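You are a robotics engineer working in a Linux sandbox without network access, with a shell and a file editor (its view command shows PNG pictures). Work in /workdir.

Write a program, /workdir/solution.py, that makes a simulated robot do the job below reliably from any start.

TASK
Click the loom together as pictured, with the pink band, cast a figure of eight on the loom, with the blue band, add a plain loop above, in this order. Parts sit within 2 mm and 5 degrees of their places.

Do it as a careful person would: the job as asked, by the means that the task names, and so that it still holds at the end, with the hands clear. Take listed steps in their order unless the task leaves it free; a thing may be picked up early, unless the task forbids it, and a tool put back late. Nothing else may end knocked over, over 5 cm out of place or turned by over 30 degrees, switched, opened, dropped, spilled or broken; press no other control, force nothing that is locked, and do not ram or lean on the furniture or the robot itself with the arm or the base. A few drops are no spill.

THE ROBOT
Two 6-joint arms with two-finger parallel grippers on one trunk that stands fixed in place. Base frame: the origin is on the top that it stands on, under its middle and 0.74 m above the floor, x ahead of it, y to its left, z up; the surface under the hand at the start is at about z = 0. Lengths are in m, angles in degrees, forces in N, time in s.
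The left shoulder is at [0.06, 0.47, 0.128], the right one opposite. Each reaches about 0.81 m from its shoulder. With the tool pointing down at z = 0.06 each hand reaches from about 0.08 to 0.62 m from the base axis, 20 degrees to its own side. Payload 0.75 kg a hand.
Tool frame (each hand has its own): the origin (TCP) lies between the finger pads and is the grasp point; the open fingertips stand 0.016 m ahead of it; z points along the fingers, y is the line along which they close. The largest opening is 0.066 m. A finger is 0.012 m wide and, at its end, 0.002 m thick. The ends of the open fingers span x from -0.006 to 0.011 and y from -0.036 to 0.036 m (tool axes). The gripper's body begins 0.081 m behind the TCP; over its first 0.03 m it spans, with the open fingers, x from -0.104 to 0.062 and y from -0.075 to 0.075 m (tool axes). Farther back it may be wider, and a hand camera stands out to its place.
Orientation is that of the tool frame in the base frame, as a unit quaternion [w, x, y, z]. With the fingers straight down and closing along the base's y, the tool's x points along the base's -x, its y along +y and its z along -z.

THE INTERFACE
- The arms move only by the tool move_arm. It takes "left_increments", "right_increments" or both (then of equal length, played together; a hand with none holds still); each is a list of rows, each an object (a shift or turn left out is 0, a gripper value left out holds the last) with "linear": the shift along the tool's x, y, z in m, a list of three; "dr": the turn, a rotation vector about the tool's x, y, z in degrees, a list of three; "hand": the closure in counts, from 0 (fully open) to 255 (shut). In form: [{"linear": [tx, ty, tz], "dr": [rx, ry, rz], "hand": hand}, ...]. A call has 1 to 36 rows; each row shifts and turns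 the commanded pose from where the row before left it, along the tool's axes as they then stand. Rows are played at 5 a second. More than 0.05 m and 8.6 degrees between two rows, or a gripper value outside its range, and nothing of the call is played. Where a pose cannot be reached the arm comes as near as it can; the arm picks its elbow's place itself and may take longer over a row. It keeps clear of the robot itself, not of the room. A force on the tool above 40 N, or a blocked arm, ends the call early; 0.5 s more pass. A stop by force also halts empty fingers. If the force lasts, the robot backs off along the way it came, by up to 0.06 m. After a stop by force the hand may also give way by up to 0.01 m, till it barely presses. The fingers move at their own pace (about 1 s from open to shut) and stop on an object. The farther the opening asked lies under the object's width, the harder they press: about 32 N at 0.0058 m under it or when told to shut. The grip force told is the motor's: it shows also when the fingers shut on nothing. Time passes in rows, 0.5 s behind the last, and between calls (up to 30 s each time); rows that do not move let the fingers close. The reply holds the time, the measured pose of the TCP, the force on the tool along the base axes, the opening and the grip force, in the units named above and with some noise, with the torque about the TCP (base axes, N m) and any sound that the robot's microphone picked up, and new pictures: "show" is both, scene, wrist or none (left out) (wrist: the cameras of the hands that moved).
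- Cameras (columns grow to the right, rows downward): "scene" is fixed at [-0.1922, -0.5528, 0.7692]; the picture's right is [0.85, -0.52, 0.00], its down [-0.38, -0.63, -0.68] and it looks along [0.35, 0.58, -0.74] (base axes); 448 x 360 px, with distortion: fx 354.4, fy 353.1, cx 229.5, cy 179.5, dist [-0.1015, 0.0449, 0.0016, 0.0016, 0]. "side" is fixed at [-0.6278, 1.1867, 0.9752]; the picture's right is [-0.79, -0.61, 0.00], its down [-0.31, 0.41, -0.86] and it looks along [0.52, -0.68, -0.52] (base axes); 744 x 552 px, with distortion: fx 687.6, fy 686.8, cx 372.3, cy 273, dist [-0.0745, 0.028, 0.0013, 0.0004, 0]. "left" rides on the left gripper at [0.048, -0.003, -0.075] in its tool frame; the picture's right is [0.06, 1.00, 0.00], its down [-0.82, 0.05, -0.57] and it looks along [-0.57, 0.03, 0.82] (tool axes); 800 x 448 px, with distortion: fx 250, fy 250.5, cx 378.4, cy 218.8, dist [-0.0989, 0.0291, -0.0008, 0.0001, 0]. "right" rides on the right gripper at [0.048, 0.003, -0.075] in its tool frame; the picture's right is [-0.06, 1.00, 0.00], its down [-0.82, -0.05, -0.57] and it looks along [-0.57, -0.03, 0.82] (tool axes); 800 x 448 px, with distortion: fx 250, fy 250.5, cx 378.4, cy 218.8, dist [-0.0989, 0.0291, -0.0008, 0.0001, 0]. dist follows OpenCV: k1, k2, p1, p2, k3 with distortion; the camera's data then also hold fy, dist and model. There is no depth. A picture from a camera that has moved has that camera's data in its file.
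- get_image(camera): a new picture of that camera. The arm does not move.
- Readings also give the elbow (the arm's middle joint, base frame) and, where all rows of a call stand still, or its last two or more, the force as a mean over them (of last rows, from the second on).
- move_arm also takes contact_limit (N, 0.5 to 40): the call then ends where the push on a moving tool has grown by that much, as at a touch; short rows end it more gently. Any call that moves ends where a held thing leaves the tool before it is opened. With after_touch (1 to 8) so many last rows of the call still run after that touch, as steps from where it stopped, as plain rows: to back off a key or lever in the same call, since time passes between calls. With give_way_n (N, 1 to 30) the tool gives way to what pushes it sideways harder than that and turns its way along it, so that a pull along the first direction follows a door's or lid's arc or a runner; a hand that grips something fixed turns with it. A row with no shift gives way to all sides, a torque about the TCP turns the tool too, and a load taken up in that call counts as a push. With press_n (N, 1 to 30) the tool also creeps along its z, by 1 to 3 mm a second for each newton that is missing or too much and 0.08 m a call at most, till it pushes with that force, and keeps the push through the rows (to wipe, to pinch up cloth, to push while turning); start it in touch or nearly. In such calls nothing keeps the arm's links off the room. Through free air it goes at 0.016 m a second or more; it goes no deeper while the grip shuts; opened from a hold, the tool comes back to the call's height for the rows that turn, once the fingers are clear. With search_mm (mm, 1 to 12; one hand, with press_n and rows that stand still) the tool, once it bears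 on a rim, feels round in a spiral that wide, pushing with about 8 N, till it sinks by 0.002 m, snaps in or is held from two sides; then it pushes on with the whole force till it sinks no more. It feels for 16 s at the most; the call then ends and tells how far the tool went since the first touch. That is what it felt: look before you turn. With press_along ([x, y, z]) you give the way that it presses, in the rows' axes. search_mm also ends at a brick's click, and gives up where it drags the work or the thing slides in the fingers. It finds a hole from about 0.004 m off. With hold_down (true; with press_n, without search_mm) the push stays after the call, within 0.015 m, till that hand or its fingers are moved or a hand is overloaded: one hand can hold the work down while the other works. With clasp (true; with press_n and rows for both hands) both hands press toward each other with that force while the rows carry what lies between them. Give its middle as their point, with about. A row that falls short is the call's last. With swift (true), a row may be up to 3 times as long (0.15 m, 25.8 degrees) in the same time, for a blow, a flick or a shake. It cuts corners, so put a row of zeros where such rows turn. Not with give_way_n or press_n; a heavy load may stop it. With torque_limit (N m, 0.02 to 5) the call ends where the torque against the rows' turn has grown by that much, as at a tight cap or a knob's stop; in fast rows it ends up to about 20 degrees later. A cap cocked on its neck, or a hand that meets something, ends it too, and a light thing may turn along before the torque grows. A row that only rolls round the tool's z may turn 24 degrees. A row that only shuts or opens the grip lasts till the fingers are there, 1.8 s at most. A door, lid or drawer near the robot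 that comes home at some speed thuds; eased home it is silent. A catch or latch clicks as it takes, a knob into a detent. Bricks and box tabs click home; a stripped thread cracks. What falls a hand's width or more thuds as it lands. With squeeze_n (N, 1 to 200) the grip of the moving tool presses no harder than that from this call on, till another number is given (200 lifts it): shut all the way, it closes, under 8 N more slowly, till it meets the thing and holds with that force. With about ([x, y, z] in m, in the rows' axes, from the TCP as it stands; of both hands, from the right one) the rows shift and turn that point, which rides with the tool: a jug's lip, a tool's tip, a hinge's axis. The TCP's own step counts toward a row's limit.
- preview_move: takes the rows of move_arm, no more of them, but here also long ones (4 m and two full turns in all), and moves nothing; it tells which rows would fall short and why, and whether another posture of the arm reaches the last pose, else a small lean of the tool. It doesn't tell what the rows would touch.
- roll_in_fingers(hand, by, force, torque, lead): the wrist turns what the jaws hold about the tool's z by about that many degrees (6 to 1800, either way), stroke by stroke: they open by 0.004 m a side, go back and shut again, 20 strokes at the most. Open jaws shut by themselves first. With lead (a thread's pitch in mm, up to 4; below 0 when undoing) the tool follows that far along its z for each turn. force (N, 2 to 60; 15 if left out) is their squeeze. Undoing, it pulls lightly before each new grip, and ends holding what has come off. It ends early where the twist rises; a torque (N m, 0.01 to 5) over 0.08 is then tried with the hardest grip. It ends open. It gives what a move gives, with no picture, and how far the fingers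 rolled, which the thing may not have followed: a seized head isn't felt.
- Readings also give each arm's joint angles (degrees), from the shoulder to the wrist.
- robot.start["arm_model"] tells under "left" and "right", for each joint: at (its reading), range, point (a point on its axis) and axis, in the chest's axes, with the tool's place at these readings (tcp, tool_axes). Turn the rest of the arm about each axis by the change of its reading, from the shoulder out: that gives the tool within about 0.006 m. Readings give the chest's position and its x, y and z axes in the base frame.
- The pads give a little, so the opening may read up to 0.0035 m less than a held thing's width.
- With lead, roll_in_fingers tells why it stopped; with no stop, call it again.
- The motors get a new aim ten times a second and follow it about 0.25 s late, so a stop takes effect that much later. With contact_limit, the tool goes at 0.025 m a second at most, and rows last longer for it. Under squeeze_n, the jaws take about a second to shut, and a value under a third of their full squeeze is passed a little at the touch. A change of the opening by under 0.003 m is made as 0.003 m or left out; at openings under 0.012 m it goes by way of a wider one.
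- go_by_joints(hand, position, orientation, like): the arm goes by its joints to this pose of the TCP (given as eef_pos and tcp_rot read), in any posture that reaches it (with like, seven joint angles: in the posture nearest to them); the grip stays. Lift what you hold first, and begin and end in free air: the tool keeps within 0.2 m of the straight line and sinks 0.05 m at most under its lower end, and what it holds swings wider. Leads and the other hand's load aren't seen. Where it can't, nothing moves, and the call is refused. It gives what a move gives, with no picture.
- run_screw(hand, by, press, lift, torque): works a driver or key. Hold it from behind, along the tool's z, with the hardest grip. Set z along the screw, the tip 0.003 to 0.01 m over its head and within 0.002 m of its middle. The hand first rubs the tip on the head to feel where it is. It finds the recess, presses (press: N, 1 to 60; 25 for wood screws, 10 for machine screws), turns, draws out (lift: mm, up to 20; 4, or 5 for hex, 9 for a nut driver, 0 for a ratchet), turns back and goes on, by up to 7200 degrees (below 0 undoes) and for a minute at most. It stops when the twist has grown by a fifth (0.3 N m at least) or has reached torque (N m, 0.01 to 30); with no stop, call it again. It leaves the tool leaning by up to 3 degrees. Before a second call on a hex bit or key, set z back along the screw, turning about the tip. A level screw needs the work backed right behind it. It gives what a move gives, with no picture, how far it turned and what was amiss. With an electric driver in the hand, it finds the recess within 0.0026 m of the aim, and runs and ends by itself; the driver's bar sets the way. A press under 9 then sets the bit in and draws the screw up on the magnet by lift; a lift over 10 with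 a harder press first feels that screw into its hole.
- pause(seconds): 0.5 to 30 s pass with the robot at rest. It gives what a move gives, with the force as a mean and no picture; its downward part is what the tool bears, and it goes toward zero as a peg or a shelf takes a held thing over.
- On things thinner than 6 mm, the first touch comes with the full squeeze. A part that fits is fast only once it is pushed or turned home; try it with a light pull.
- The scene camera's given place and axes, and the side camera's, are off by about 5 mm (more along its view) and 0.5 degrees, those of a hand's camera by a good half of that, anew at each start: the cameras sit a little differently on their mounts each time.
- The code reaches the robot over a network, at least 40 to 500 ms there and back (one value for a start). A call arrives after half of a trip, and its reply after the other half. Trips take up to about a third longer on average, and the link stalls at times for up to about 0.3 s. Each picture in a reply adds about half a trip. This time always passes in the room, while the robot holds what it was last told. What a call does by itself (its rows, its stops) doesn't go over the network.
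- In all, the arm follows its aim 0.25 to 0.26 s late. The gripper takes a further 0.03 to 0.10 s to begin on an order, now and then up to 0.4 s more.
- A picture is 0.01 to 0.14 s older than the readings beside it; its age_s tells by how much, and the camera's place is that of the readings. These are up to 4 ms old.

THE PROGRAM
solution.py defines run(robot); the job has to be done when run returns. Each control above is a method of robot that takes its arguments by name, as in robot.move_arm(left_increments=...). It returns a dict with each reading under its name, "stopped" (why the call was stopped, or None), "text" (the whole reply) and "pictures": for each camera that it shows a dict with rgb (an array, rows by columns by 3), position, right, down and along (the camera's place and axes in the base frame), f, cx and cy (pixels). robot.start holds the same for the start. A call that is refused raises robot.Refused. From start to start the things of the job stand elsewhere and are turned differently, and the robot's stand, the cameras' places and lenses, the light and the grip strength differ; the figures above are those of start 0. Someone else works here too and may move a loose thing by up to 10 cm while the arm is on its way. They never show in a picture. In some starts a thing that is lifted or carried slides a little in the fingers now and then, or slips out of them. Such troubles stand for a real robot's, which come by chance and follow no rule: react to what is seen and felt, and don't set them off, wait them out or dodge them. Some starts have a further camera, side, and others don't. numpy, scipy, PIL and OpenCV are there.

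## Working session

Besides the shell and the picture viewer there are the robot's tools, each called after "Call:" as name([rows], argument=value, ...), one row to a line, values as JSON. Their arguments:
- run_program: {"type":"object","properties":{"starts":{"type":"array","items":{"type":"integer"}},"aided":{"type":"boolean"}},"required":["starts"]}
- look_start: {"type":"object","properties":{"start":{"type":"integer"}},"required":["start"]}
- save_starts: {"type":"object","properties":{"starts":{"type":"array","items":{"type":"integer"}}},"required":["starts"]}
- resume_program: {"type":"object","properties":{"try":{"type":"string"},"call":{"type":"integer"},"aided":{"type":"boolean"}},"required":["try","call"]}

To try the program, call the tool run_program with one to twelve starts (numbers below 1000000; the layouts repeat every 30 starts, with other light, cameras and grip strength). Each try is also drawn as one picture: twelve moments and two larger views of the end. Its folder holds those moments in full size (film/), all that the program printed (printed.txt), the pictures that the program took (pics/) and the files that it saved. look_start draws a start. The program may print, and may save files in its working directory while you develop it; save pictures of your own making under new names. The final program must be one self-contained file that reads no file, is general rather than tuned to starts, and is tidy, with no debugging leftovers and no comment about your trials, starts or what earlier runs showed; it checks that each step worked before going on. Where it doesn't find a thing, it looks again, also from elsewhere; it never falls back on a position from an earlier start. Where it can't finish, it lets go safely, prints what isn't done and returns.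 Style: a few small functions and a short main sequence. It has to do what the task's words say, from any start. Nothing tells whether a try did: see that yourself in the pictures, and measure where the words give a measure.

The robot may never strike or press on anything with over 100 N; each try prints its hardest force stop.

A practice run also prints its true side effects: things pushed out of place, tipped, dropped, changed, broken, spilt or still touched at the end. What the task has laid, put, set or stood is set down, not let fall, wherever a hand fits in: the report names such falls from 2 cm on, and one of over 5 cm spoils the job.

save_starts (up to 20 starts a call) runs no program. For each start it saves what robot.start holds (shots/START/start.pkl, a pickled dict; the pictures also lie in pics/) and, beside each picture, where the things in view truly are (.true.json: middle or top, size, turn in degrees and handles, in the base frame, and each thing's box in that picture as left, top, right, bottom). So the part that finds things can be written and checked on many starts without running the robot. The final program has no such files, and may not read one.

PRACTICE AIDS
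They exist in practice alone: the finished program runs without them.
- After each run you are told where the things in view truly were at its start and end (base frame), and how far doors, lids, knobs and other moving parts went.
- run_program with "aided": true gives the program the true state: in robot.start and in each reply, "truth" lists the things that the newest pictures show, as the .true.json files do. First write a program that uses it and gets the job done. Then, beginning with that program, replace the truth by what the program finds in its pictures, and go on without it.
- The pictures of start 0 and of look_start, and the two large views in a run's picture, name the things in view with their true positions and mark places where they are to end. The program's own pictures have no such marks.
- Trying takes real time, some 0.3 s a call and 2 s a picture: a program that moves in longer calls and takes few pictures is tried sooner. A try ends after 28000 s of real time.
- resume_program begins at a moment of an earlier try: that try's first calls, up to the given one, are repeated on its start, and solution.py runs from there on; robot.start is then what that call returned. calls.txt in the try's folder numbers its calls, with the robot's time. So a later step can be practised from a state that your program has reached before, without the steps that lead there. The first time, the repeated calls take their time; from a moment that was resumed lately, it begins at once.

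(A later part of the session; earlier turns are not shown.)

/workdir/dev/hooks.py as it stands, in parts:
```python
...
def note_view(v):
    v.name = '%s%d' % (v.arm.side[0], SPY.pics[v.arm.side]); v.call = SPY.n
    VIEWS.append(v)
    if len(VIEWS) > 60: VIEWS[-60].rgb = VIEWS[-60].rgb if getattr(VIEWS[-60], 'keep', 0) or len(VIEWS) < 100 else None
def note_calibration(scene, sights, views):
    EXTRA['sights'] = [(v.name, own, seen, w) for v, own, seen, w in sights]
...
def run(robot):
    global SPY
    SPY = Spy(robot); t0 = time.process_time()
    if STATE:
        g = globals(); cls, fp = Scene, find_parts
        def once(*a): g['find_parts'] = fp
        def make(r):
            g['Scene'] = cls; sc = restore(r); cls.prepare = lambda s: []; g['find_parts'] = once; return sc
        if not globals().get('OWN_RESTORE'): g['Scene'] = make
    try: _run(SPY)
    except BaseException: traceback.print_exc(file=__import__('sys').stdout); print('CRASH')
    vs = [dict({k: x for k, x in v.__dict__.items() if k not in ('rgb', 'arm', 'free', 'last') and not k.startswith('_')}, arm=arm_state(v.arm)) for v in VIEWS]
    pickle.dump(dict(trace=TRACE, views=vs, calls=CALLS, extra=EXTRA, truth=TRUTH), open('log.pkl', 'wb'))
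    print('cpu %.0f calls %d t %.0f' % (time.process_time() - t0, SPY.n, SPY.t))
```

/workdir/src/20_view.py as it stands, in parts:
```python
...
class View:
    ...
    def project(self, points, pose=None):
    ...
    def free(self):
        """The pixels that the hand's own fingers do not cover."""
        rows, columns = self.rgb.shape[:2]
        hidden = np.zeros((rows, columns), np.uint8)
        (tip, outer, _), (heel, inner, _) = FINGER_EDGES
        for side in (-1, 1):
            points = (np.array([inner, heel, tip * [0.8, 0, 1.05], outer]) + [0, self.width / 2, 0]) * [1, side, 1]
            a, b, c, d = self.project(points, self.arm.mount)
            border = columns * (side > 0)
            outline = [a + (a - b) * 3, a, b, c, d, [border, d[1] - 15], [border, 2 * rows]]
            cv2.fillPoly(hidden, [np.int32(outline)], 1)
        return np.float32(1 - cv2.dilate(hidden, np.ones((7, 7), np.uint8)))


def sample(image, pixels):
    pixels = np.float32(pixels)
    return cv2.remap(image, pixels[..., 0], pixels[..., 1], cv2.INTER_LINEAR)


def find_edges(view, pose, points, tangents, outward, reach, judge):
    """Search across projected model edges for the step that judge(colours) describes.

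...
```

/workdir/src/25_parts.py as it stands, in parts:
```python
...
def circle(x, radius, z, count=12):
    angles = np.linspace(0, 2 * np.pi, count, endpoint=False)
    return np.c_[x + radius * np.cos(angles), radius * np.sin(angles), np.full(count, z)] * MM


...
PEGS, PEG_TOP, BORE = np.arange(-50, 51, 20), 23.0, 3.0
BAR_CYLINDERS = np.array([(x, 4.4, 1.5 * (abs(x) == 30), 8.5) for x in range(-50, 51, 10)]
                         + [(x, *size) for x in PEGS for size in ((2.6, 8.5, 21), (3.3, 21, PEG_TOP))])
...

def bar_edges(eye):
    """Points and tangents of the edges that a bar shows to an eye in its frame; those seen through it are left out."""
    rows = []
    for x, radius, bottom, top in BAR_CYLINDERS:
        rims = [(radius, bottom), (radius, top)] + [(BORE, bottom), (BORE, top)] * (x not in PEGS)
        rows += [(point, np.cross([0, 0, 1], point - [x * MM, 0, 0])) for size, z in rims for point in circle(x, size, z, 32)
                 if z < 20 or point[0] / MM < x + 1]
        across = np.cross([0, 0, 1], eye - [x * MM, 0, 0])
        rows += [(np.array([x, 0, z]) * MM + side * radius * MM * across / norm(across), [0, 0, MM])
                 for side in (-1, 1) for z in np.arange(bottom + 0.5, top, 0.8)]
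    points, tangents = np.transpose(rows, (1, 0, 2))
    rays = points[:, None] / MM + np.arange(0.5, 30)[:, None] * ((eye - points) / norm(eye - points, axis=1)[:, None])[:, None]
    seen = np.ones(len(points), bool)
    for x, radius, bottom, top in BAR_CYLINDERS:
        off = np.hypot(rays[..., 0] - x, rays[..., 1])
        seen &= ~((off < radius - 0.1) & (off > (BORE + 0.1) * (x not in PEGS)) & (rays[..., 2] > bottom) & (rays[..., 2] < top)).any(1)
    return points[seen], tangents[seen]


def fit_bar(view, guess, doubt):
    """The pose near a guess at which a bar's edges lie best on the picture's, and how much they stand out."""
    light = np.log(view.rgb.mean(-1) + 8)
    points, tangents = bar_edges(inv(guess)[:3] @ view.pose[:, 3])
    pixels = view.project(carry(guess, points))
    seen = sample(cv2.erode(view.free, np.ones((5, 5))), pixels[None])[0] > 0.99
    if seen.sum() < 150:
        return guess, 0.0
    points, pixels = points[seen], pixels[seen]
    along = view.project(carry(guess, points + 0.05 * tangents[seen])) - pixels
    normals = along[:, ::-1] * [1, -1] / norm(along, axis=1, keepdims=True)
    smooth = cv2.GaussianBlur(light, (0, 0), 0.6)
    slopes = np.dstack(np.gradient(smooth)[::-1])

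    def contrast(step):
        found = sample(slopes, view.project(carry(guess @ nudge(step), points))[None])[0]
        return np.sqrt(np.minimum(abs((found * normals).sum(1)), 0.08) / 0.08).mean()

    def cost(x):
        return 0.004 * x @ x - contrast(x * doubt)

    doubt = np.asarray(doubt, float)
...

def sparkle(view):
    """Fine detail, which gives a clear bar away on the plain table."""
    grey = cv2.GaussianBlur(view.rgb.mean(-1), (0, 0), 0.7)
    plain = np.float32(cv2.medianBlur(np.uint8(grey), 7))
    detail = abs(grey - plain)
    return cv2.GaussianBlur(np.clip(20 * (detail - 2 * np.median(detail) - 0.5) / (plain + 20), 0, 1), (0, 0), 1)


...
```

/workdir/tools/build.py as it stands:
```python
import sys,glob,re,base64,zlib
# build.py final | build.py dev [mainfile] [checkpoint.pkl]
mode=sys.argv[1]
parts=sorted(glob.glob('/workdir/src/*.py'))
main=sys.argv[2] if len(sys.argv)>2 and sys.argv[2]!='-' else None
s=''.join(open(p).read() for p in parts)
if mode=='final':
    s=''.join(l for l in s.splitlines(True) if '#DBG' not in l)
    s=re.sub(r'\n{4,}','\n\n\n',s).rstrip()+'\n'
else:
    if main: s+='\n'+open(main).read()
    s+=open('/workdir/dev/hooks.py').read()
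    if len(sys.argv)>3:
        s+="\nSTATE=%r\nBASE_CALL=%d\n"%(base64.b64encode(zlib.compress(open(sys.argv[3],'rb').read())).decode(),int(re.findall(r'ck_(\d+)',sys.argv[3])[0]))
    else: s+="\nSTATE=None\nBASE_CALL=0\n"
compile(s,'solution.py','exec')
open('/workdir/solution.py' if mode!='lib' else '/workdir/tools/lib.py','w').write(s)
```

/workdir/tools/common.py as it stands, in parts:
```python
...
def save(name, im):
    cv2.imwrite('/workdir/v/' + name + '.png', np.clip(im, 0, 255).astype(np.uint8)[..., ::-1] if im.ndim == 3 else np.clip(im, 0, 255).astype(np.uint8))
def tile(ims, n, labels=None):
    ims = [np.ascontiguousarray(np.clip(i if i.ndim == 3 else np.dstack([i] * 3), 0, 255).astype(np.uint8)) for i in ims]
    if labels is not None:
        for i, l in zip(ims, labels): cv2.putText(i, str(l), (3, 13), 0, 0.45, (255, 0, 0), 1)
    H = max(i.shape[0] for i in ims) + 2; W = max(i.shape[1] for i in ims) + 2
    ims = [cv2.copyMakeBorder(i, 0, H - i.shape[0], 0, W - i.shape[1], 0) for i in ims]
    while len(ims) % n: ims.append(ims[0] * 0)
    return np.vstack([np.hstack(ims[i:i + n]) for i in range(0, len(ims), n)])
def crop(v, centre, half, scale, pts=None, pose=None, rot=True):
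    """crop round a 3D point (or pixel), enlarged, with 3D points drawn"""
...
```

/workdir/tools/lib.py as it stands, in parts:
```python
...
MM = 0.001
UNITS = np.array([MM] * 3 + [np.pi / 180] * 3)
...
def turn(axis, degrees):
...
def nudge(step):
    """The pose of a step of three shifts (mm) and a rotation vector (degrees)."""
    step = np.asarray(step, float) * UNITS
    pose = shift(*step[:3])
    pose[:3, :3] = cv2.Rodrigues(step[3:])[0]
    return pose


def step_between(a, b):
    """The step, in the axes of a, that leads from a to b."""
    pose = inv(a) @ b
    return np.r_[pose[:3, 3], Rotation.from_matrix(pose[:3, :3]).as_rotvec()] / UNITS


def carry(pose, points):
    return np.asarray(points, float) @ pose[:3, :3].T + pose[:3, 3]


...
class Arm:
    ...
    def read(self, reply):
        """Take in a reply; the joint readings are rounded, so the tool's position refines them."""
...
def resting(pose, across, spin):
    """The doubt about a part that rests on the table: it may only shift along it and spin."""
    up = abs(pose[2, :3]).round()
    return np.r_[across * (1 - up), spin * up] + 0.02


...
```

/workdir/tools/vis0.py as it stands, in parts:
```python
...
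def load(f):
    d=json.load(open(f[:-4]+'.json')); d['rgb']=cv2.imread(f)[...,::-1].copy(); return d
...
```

View /workdir/v/a.png

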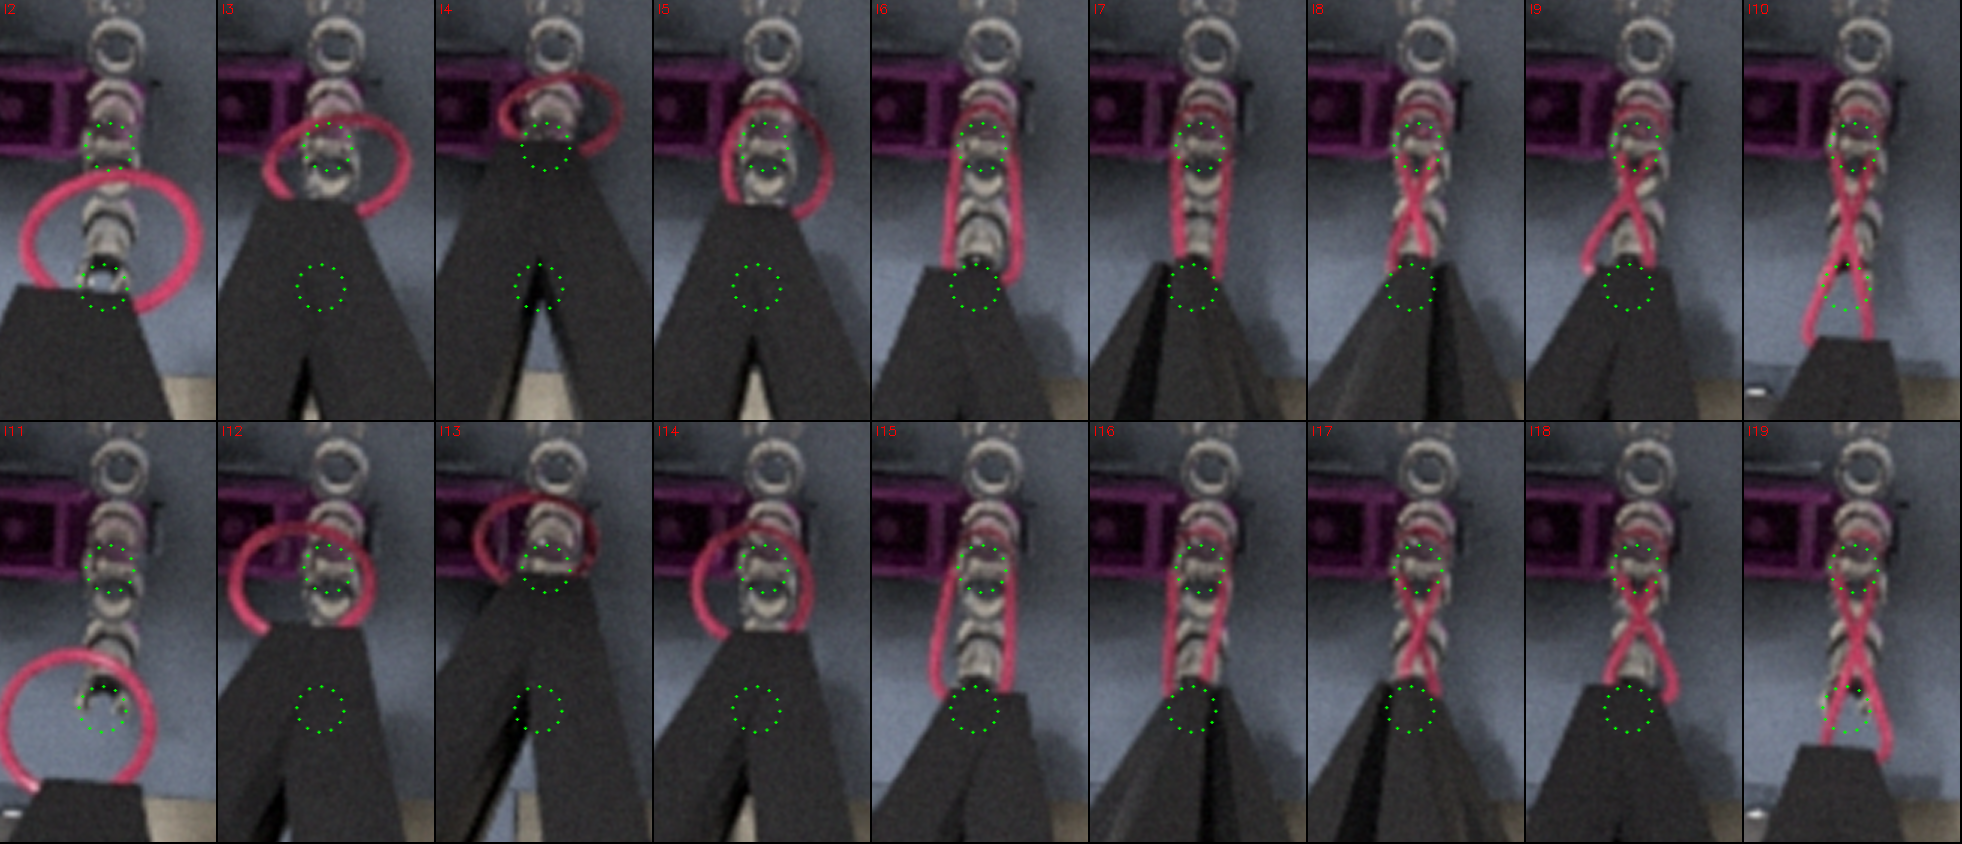

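```bash
cd /workdir/tools; grep -A3 ring ../runs/039_start5/dbg.txt | grep down; grep -A3 ring ../runs/040_start5/dbg.txt | grep down; cat barset.py; cat > t57.py <<'EOF'
from common import *
S=pickle.load(open('/workdir/v/barset.pkl','rb'))
import collections; print(collections.Counter((s[1],s[2]) for s in S))
ims=[];lab=[]
seen=collections.Counter()
for name,what,kind,v,pose,old in S[::3]:
    seen[what,kind]+=1
    if seen[what,kind]>2: continue
    v.rgb=np.float32(v.rgb)
    ims.append(crop(v,carry(pose,[0.025,0,0.015]),(70,45),4,carry(pose,[[0.06,0,0.023]]))); lab.append('%s %s %s'%(name,what,kind))
save('a',tile(ims[:12],3,lab[:12]))
EOF
python t57.py
```

```text
  down 2 [-0.16 -0.89  0.52] [-0.14  0.3   0.37] [-1.9 -1.9  1.3]
  down 3 [-0.32 -1.35 -2.36] [-0.31  0.66  0.48] [-2.6 -3.   0.4]
  down 3 [-0.27 -0.2  -1.16] [-0.35  0.42  0.04] [-2.6 -3.2  0.7]
from common import *
import re
def truth_at(log,call):
    tr=[t for n,t in log['truth'] if n<=call][-1]
    return tr if isinstance(tr,list) else tr['things']
def bar_pose(t):
    c=np.array(t['centre']); 
    if t['tilt']>80 and c[2]<0.007: return flat(c[0],c[1],t['yaw'])@ON_ITS_SIDE,'lying'
    if t['tilt']<3 and c[2]<0.0125: return flat(c[0],c[1],t['yaw']),'standing'
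    if t['tilt']<10: return flat(c[0],c[1],t['yaw'],c[2]-0.0118),'up'
    return None,'other'
def collect(runs):
    S=[]
    for r in runs:
        log,V=loadrun(r); txt=open(rundir(r)+'/dbg.txt').read(); seen=set()
        for m in re.finditer(r'(located|in hand|carried|seated \w+) ([lr]\d+) (-?0\.\d+)',txt):
            what,name,old=m.groups()
            if name in seen: continue
            seen.add(name); v=V[name]; tip=carry(v.arm.pose_at(v.joints) ,TIP)
            bars=[t for t in truth_at(log,v.call) if 'bar' in t['name']]
            t=min(bars,key=lambda t:norm(np.array(t['centre'])-tip+[0,0,0.02]))
            pose,kind=bar_pose(t)
            if pose is not None and norm(np.array(t['centre'])-tip)<0.065:
                v.rgb=np.uint8(v.rgb); S.append((r[:3]+r[9:]+name,what.split()[0],kind,v,pose,float(old)))
    return S
if __name__=='__main__':
    S=collect(['036_start%d'%i for i in (2,4,5)]+['037_start%d'%i for i in (1,2,3,4,5)])
    pickle.dump(S,open('/workdir/v/barset.pkl','wb'))
    import collections; print(collections.Counter((s[1],s[2]) for s in S))
Counter({('in', 'up'): 39, ('located', 'lying'): 32, ('located', 'standing'): 24, ('seated', 'up'): 17, ('carried', 'up'): 2})
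```

View /workdir/v/a.png

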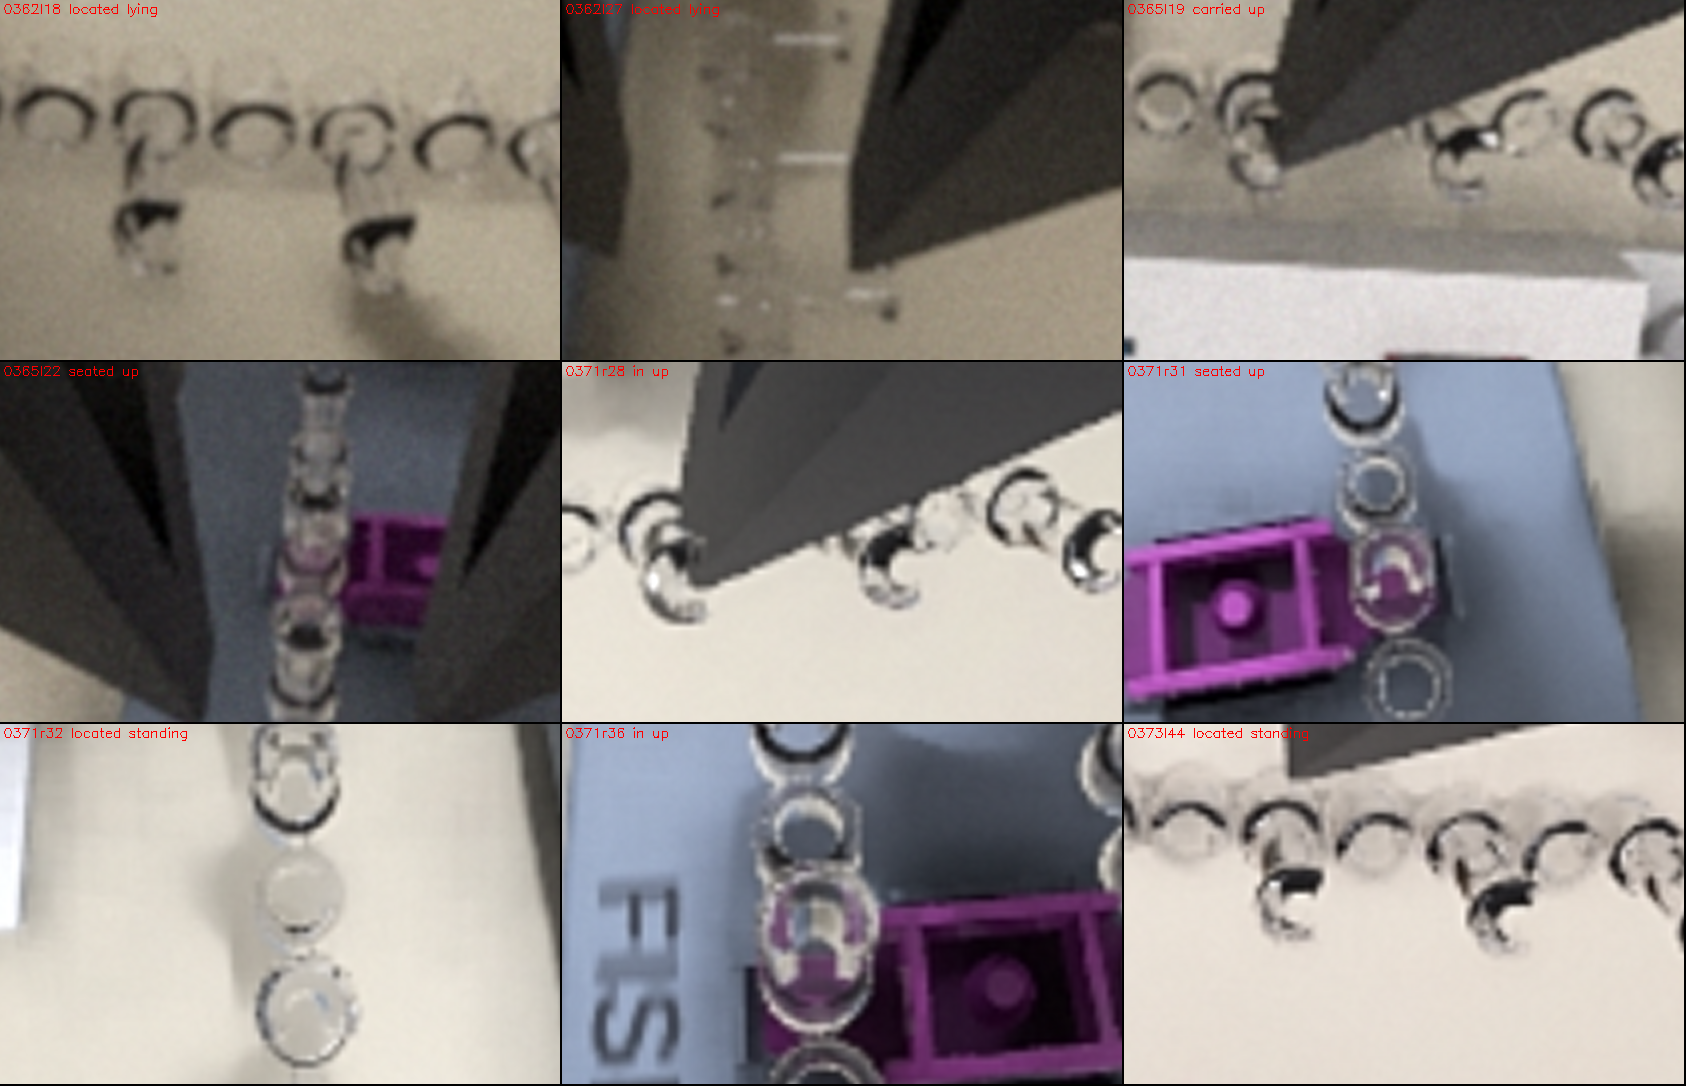

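```bash
cd /workdir; cp -r src src_bak3; python - <<'EOF'
s=open('src/25_parts.py').read()
a=s.index("def bar_edges(eye):"); b=s.index("def sparkle(view):")
new='''def bar_edges(eye):
    """Points and tangents of the edges that a bar shows to an eye in its frame; those seen through it are left out."""
    rows = []
    for x, radius, bottom, top in BAR_CYLINDERS:
        rims = [(radius, bottom), (radius, top)] + [(BORE, bottom), (BORE, top)] * (x not in PEGS)
        rows += [(point, np.cross([0, 0, 1], point - [x * MM, 0, 0])) for size, z in rims for point in circle(x, size, z, 24)
                 if z < 20 or point[0] / MM < x + 1]
        across = np.cross([0, 0, 1], eye - [x * MM, 0, 0])
        rows += [(np.array([x, 0, z]) * MM + side * radius * MM * across / norm(across), [0, 0, MM])
                 for side in (-1, 1) for z in np.arange(bottom + 0.5, top)]
    points, tangents = np.transpose(rows, (1, 0, 2))
    rays = points[:, None] / MM + np.arange(0.5, 30)[:, None] * ((eye - points) / norm(eye - points, axis=1)[:, None])[:, None]
    seen = np.ones(len(points), bool)
    for x, radius, bottom, top in BAR_CYLINDERS:
        off = np.hypot(rays[..., 0] - x, rays[..., 1])
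        seen &= ~((off < radius - 0.1) & (off > (BORE + 0.1) * (x not in PEGS)) & (rays[..., 2] > bottom) & (rays[..., 2] < top)).any(1)
    return points[seen], tangents[seen]


def edge_match(view, pose, points, tangents, steps, blur=0.9):
    """How well the picture's grain runs along a model's edges (0 to 1), for each of these steps from its pose."""
    along = view.project(carry(pose, points + 0.05 * tangents)) - view.project(carry(pose, points))
    right, down = (along / norm(along, axis=1, keepdims=True)).T
    steps = np.asarray(steps) * UNITS
    moved = points @ Rotation.from_rotvec(steps[:, 3:]).as_matrix().transpose(0, 2, 1) + steps[:, None, :3]
    found = sample(np.dstack([cv2.GaussianBlur(view.grain, (0, 0), blur), view.free]), view.project(moved, inv(pose) @ view.pose))
    match = found[..., 0] * (down ** 2 - right ** 2) - found[..., 1] * 2 * right * down
    return match.sum(1) / np.maximum(found[..., 2].sum(1), 0.4 * len(points))


def fit_bar(view, guess, doubt):
    """The pose near a guess at which a bar's edges lie best on the picture's, and how much they stand out."""
    points, tangents = bar_edges(inv(guess)[:3] @ view.pose[:, 3])
    random, doubt = np.random.default_rng(0), np.asarray(doubt, float)
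    steps = random.normal(size=(3000, 6)) * doubt
    for blur, spread, thin in ((1.6, 0.8, 3), (1.2, 0.4, 2), (0.9, 0.2, 1), (0.9, 0.1, 1), (0.9, 0, 1)):
        match = edge_match(view, guess, points[::thin], tangents[::thin], steps, blur)
        best = steps[np.argsort(0.002 * ((steps / doubt) ** 2).sum(1) - match)[:20]]
        steps = np.r_[best, np.repeat(best, 12, 0) + random.normal(size=(240, 6)) * np.minimum(spread, doubt / 2)]
    pose = guess @ nudge(best[0])
    here, *beside = edge_match(view, pose, points, tangents, np.outer([0, -5, 5], np.eye(6)[0]))
    return pose, here - np.mean(beside)


def groove_sign(view, pose):
    """Above zero where the pegs' tops are closed toward -x and open toward +x, as the pose has it."""
    arc = circle(0, 3.1, PEG_TOP, 24)[np.r_[-3:4]]
    points = np.concatenate([arc + [x * MM, 0, 0] for x in PEGS])
    tangents = np.cross([0, 0, 1], np.tile(arc, (len(PEGS), 1)))
    return (edge_match(view, pose @ turn('z', 180), points, tangents, np.zeros((1, 6)))
            - edge_match(view, pose, points, tangents, np.zeros((1, 6))))[0]


'''
open('src/25_parts.py','w').write(s[:a]+new+s[b:])
s=open('src/20_view.py').read()
s=s.replace('''        return np.float32(1 - cv2.dilate(hidden, np.ones((7, 7), np.uint8)))
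''','''        return np.float32(1 - cv2.dilate(hidden, np.ones((7, 7), np.uint8)))

    @cached_property
    def grain(self):
        """Each pixel's edge as a vector at twice the angle of its normal, longer (up to 1) the clearer it is."""
        down, right = np.gradient(cv2.GaussianBlur(np.log(self.rgb.mean(-1) + 8), (0, 0), 0.65))
        power = down ** 2 + right ** 2
        gain = cv2.erode(self.free, np.ones((3, 3))) / (power + 6 * np.median(power) + 1e-9)
        return np.float32(np.dstack([right ** 2 - down ** 2, 2 * right * down]) * gain[..., None])
''')
open('src/20_view.py','w').write(s)
s=open('dev/hooks.py').read()
s=s.replace("('rgb', 'arm', 'free', 'last')","('rgb', 'arm', 'free', 'last', 'grain')")
s=s.replace("    if len(VIEWS) > 60: VIEWS[-60].rgb = VIEWS[-60].rgb if getattr(VIEWS[-60], 'keep', 0) or len(VIEWS) < 100 else None\n","    if len(VIEWS) > 40: [VIEWS[-40].__dict__.pop(k, 0) for k in ('grain', 'free')]\n")
open('dev/hooks.py','w').write(s)
EOF
python tools/build.py lib -; cd tools; cat > t58.py <<'EOF'
from common import *
import time, collections
S=pickle.load(open('/workdir/v/barset.pkl','rb'))
R=collections.defaultdict(list); t0=time.time()
for name,what,kind,v,pose,old in S:
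    v.rgb=np.float32(v.rgb)
    doubt=resting(pose,2,2) if kind!='up' else [1.5,1.5,1.5,1.5,1.5,1.5]
    p,s=fit_bar(v,pose,doubt); q,s2=fit_bar(v,pose@turn('z',180),doubt)
    ray=inv(pose)[:3]@v.pose[:,3]-[0,0,0.012]; ang=np.degrees(np.arccos(ray[2]/norm(ray)))
    R[what,kind].append((s,s2,groove_sign(v,p),groove_sign(v,q),ang,name,step_between(pose,p)))
print(time.time()-t0)
for k,L in R.items():
    print(k,'step mean',np.mean([l[6] for l in L],0),'sd',np.std([l[6] for l in L],0))
    print('  ',' | '.join('%.2f %+.2f %+.2f %+.2f %.0f'%(l[0],l[0]-l[1],l[2],l[3],l[4]) for l in sorted(L,key=lambda l:l[4])))
EOF
python t58.py
```

```text
69.21283912658691
('located', 'lying') step mean [-0.01 -0.   -0.   -0.    0.13  0.  ] sd [3.06 0.   2.   0.   0.57 0.01]
   0.42 +0.01 +0.27 -0.28 33 | 0.39 +0.02 +0.28 -0.28 33 | 0.45 +0.01 +0.26 -0.24 35 | 0.41 +0.01 +0.18 -0.16 36 | 0.35 +0.01 +0.22 -0.16 38 | 0.36 +0.01 +0.08 -0.03 38 | 0.34 +0.01 +0.14 -0.09 39 | 0.33 +0.01 +0.06 +0.03 39 | 0.41 +0.01 +0.27 -0.23 39 | 0.37 +0.01 +0.34 -0.36 39 | 0.19 +0.01 +0.04 -0.03 69 | 0.13 +0.01 +0.22 -0.23 72 | 0.14 +0.02 +0.27 -0.28 72 | 0.13 +0.01 +0.20 -0.20 73 | 0.07 +0.01 +0.16 -0.13 74 | 0.09 +0.01 +0.05 +0.18 74 | 0.09 +0.01 +0.03 -0.02 74 | 0.06 +0.01 +0.05 -0.03 74 | 0.07 +0.04 +0.07 +0.10 75 | 0.13 +0.02 +0.09 -0.08 75 | 0.06 +0.01 +0.04 -0.05 75 | 0.09 +0.01 +0.10 -0.08 75 | 0.08 +0.00 -0.01 +0.03 75 | 0.08 +0.01 +0.14 -0.14 76 | 0.05 +0.01 +0.22 -0.20 76 | 0.08 +0.02 +0.19 -0.18 77 | 0.11 +0.02 +0.35 -0.31 77 | 0.10 +0.02 +0.15 -0.14 78 | 0.11 +0.02 +0.15 -0.13 79 | 0.15 +0.04 +0.37 -0.34 80 | 0.03 +0.00 +0.11 -0.12 99 | 0.05 -0.01 -0.09 +0.10 101
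('carried', 'up') step mean [ 0.27  2.6  -2.86 -0.03  0.16 -0.39] sd [0.05 0.69 0.75 1.6  1.16 0.66]
   0.47 +0.03 +0.33 -0.14 20 | 0.16 -0.00 +0.01 -0.02 75
('located', 'standing') step mean [ 1.3   1.73 -0.    0.    0.    0.03] sd [2.24 2.6  0.   0.01 0.01 0.56]
   0.25 +0.01 +0.18 -0.18 14 | 0.24 +0.00 +0.20 -0.18 16 | 0.20 -0.00 +0.11 -0.11 16 | 0.22 +0.01 +0.22 -0.20 17 | 0.22 +0.01 +0.04 -0.03 17 | 0.21 +0.02 +0.21 -0.19 17 | 0.29 +0.03 +0.09 -0.10 17 | 0.24 +0.02 +0.15 -0.17 18 | 0.22 +0.01 +0.16 -0.11 20 | 0.23 +0.02 +0.26 +0.12 20 | 0.22 +0.01 +0.10 +0.12 20 | 0.23 +0.01 +0.18 -0.17 20 | 0.25 +0.02 +0.09 +0.01 20 | 0.27 +0.01 +0.21 -0.21 21 | 0.22 +0.02 -0.02 +0.04 21 | 0.21 +0.00 -0.02 +0.04 21 | 0.40 +0.02 +0.32 -0.29 25 | 0.42 +0.03 +0.32 -0.33 25 | 0.43 +0.03 +0.36 -0.34 25 | 0.45 +0.03 +0.41 -0.37 25 | 0.16 +0.01 -0.00 +0.06 26 | 0.45 +0.02 +0.39 -0.40 26 | 0.47 +0.02 +0.35 -0.36 26 | 0.47 +0.02 +0.41 -0.43 27
('in', 'up') step mean [ 0.21 -0.54 -1.89  0.12  0.07  0.28] sd [1.54 3.05 0.87 0.75 1.11 0.53]
   0.51 +0.03 +0.21 -0.20 16 | 0.35 -0.02 +0.11 +0.03 18 | 0.41 -0.00 +0.38 -0.15 19 | 0.53 +0.05 +0.40 -0.24 21 | 0.45 +0.03 +0.38 -0.39 21 | 0.47 +0.04 +0.23 -0.32 23 | 0.39 +0.06 +0.17 -0.21 26 | 0.29 -0.00 +0.37 -0.35 27 | 0.31 +0.02 +0.49 -0.47 27 | 0.29 +0.00 +0.53 -0.36 27 | 0.31 +0.01 +0.51 -0.49 27 | 0.34 +0.04 +0.35 -0.33 27 | 0.32 +0.03 +0.23 -0.26 28 | 0.25 +0.01 +0.46 -0.43 28 | 0.24 +0.02 +0.45 -0.20 29 | 0.22 +0.02 +0.48 -0.30 29 | 0.24 +0.01 +0.45 -0.24 30 | 0.34 +0.07 +0.11 +0.02 30 | 0.25 +0.02 +0.33 -0.22 31 | 0.25 +0.02 +0.23 -0.19 32 | 0.27 +0.04 +0.32 -0.11 32 | 0.29 +0.06 +0.12 -0.04 32 | 0.27 +0.03 +0.31 -0.24 32 | 0.23 +0.01 +0.43 -0.34 32 | 0.31 +0.06 +0.24 -0.11 32 | 0.23 +0.01 +0.23 -0.30 33 | 0.24 +0.03 +0.44 -0.31 33 | 0.28 +0.04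 +0.19 -0.14 33 | 0.25 -0.01 +0.16 -0.16 74 | 0.25 +0.01 +0.18 -0.17 74 | 0.22 -0.00 +0.05 -0.07 74 | 0.21 +0.01 +0.01 -0.00 75 | 0.15 +0.01 +0.15 -0.12 76 | 0.17 +0.01 +0.11 -0.12 77 | 0.15 +0.00 +0.10 -0.10 77 | 0.18 +0.01 +0.14 -0.16 77 | 0.12 +0.00 +0.19 -0.19 78 | 0.21 -0.01 -0.05 +0.04 78 | 0.21 +0.00 +0.15 -0.15 79
('seated', 'up') step mean [-0.03 -0.83 -2.14  0.14 -0.3   0.21] sd [1.36 3.09 0.8  0.82 0.51 0.46]
   0.31 +0.03 +0.21 -0.15 19 | 0.28 -0.01 +0.22 -0.25 19 | 0.30 +0.00 +0.20 -0.15 19 | 0.28 -0.02 +0.35 -0.27 20 | 0.28 +0.00 +0.40 -0.14 21 | 0.33 +0.06 +0.24 -0.17 21 | 0.24 -0.01 +0.31 -0.24 21 | 0.23 +0.00 +0.29 -0.21 21 | 0.30 +0.04 +0.18 -0.12 21 | 0.30 +0.04 +0.23 -0.15 22 | 0.27 -0.00 +0.33 -0.24 22 | 0.24 +0.03 +0.11 -0.07 25 | 0.24 +0.01 +0.25 -0.15 25 | 0.23 +0.00 +0.37 -0.30 25 | 0.24 +0.03 +0.14 -0.09 25 | 0.21 +0.00 +0.13 -0.08 26 | 0.28 +0.05 +0.27 -0.18 26
```

```bash
cd /workdir/tools; cat > t59.py <<'EOF'
from common import *
import time, collections
f='/workdir/v/barfit.pkl'
S=pickle.load(open('/workdir/v/barset.pkl','rb'))
for s in S: s[3].rgb=np.float32(s[3].rgb)
if not os.path.exists(f):
    F=[]
    for name,what,kind,v,pose,old in S:
        doubt=resting(pose,2,2) if kind!='up' else [1.5,1.5,1.5,1.5,1.5,1.5]
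        F.append((fit_bar(v,pose,doubt),fit_bar(v,pose@turn('z',180),doubt)))
    pickle.dump(F,open(f,'wb'))
F=pickle.load(open(f,'rb'))
def gs(view,pose,radii,n,zs,xs,blur):
    arcs=[circle(0,r,PEG_TOP,24)[np.r_[-n:n+1]] for r in radii]; arc=np.concatenate(arcs)
    points=np.concatenate([arc+[x*MM,0,0] for x in PEGS]); tangents=np.cross([0,0,1],np.tile(arc,(6,1)))
    steps=[[x,0,z,0,0,0] for x in xs for z in zs]
    return edge_match(view,pose@turn('z',180),points,tangents,steps,blur).max()-edge_match(view,pose,points,tangents,steps,blur).max()
for P in [((3.1,),3,(0,),(0,),0.9),((3.1,),2,(0,),(0,),0.9),((3.1,),2,(-1,0,1),(0,),0.9),((3.3,1.6),2,(0,),(0,),0.9),((3.3,2.4,1.6),2,(0,),(0,),0.9),((3.3,2.4,1.6),3,(0,),(0,),0.9),((2.4,),3,(0,),(0,),0.9),((1.6,),3,(0,),(0,),0.9),((2.8,2.0),3,(0,),(0,),0.9),((2.8,2.0),3,(-1,0,1),(0,),0.9),((2.8,2.0),4,(0,),(0,),1.3)]:
    R=collections.defaultdict(list)
    for (name,what,kind,v,pose,old),((p,s),(q,s2)) in zip(S,F):
        if s>0.16: R[kind].append((gs(v,p,*P),-gs(v,q,*P)))
    print(P,{k:np.percentile(np.ravel(L),[0,3,10,50]).round(2) for k,L in R.items()})
EOF
python t59.py
```

```text
((3.1,), 3, (0,), (0,), 0.9) {'lying': array([-0.03,  0.  ,  0.03,  0.2 ]), 'up': array([-0.05, -0.02,  0.09,  0.22]), 'standing': array([-0.12, -0.1 , -0.03,  0.18])}
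((3.1,), 2, (0,), (0,), 0.9) {'lying': array([-0.09, -0.07, -0.  ,  0.17]), 'up': array([-0.06, -0.03,  0.05,  0.23]), 'standing': array([-0.14, -0.11, -0.08,  0.22])}
((3.1,), 2, (-1, 0, 1), (0,), 0.9) {'lying': array([-0.04, -0.03,  0.13,  0.22]), 'up': array([-0.03,  0.03,  0.05,  0.24]), 'standing': array([-0.12, -0.1 , -0.07,  0.31])}
((3.3, 1.6), 2, (0,), (0,), 0.9) {'lying': array([0.01, 0.02, 0.09, 0.25]), 'up': array([-0.05, -0.02,  0.05,  0.17]), 'standing': array([-0.05, -0.03, -0.  ,  0.29])}
((3.3, 2.4, 1.6), 2, (0,), (0,), 0.9) {'lying': array([0.01, 0.01, 0.05, 0.17]), 'up': array([-0.06, -0.02,  0.05,  0.16]), 'standing': array([-0.02, -0.01,  0.01,  0.25])}
((3.3, 2.4, 1.6), 3, (0,), (0,), 0.9) {'lying': array([0.05, 0.06, 0.1 , 0.2 ]), 'up': array([-0.05, -0.02,  0.05,  0.16]), 'standing': array([0.02, 0.03, 0.04, 0.2 ])}
((2.4,), 3, (0,), (0,), 0.9) {'lying': array([0.01, 0.02, 0.04, 0.13]), 'up': array([-0.11, -0.06,  0.01,  0.11]), 'standing': array([-0.07, -0.03,  0.03,  0.17])}
((1.6,), 3, (0,), (0,), 0.9) {'lying': array([0.07, 0.08, 0.18, 0.23]), 'up': array([-0.21, -0.11, -0.04,  0.13]), 'standing': array([-0.1 ,  0.  ,  0.08,  0.25])}
((2.8, 2.0), 3, (0,), (0,), 0.9) {'lying': array([0.04, 0.05, 0.07, 0.16]), 'up': array([-0.07, -0.  ,  0.04,  0.15]), 'standing': array([-0.06,  0.03,  0.06,  0.18])}
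((2.8, 2.0), 3, (-1, 0, 1), (0,), 0.9) {'lying': array([0.05, 0.06, 0.08, 0.16]), 'up': array([-0.09,  0.01,  0.05,  0.17]), 'standing': array([-0.04,  0.04,  0.07,  0.21])}
((2.8, 2.0), 4, (0,), (0,), 1.3) {'lying': array([0.07, 0.08, 0.09, 0.17]), 'up': array([-0.08, -0.01,  0.06,  0.14]), 'standing': array([-0.03,  0.03,  0.07,  0.19])}
```

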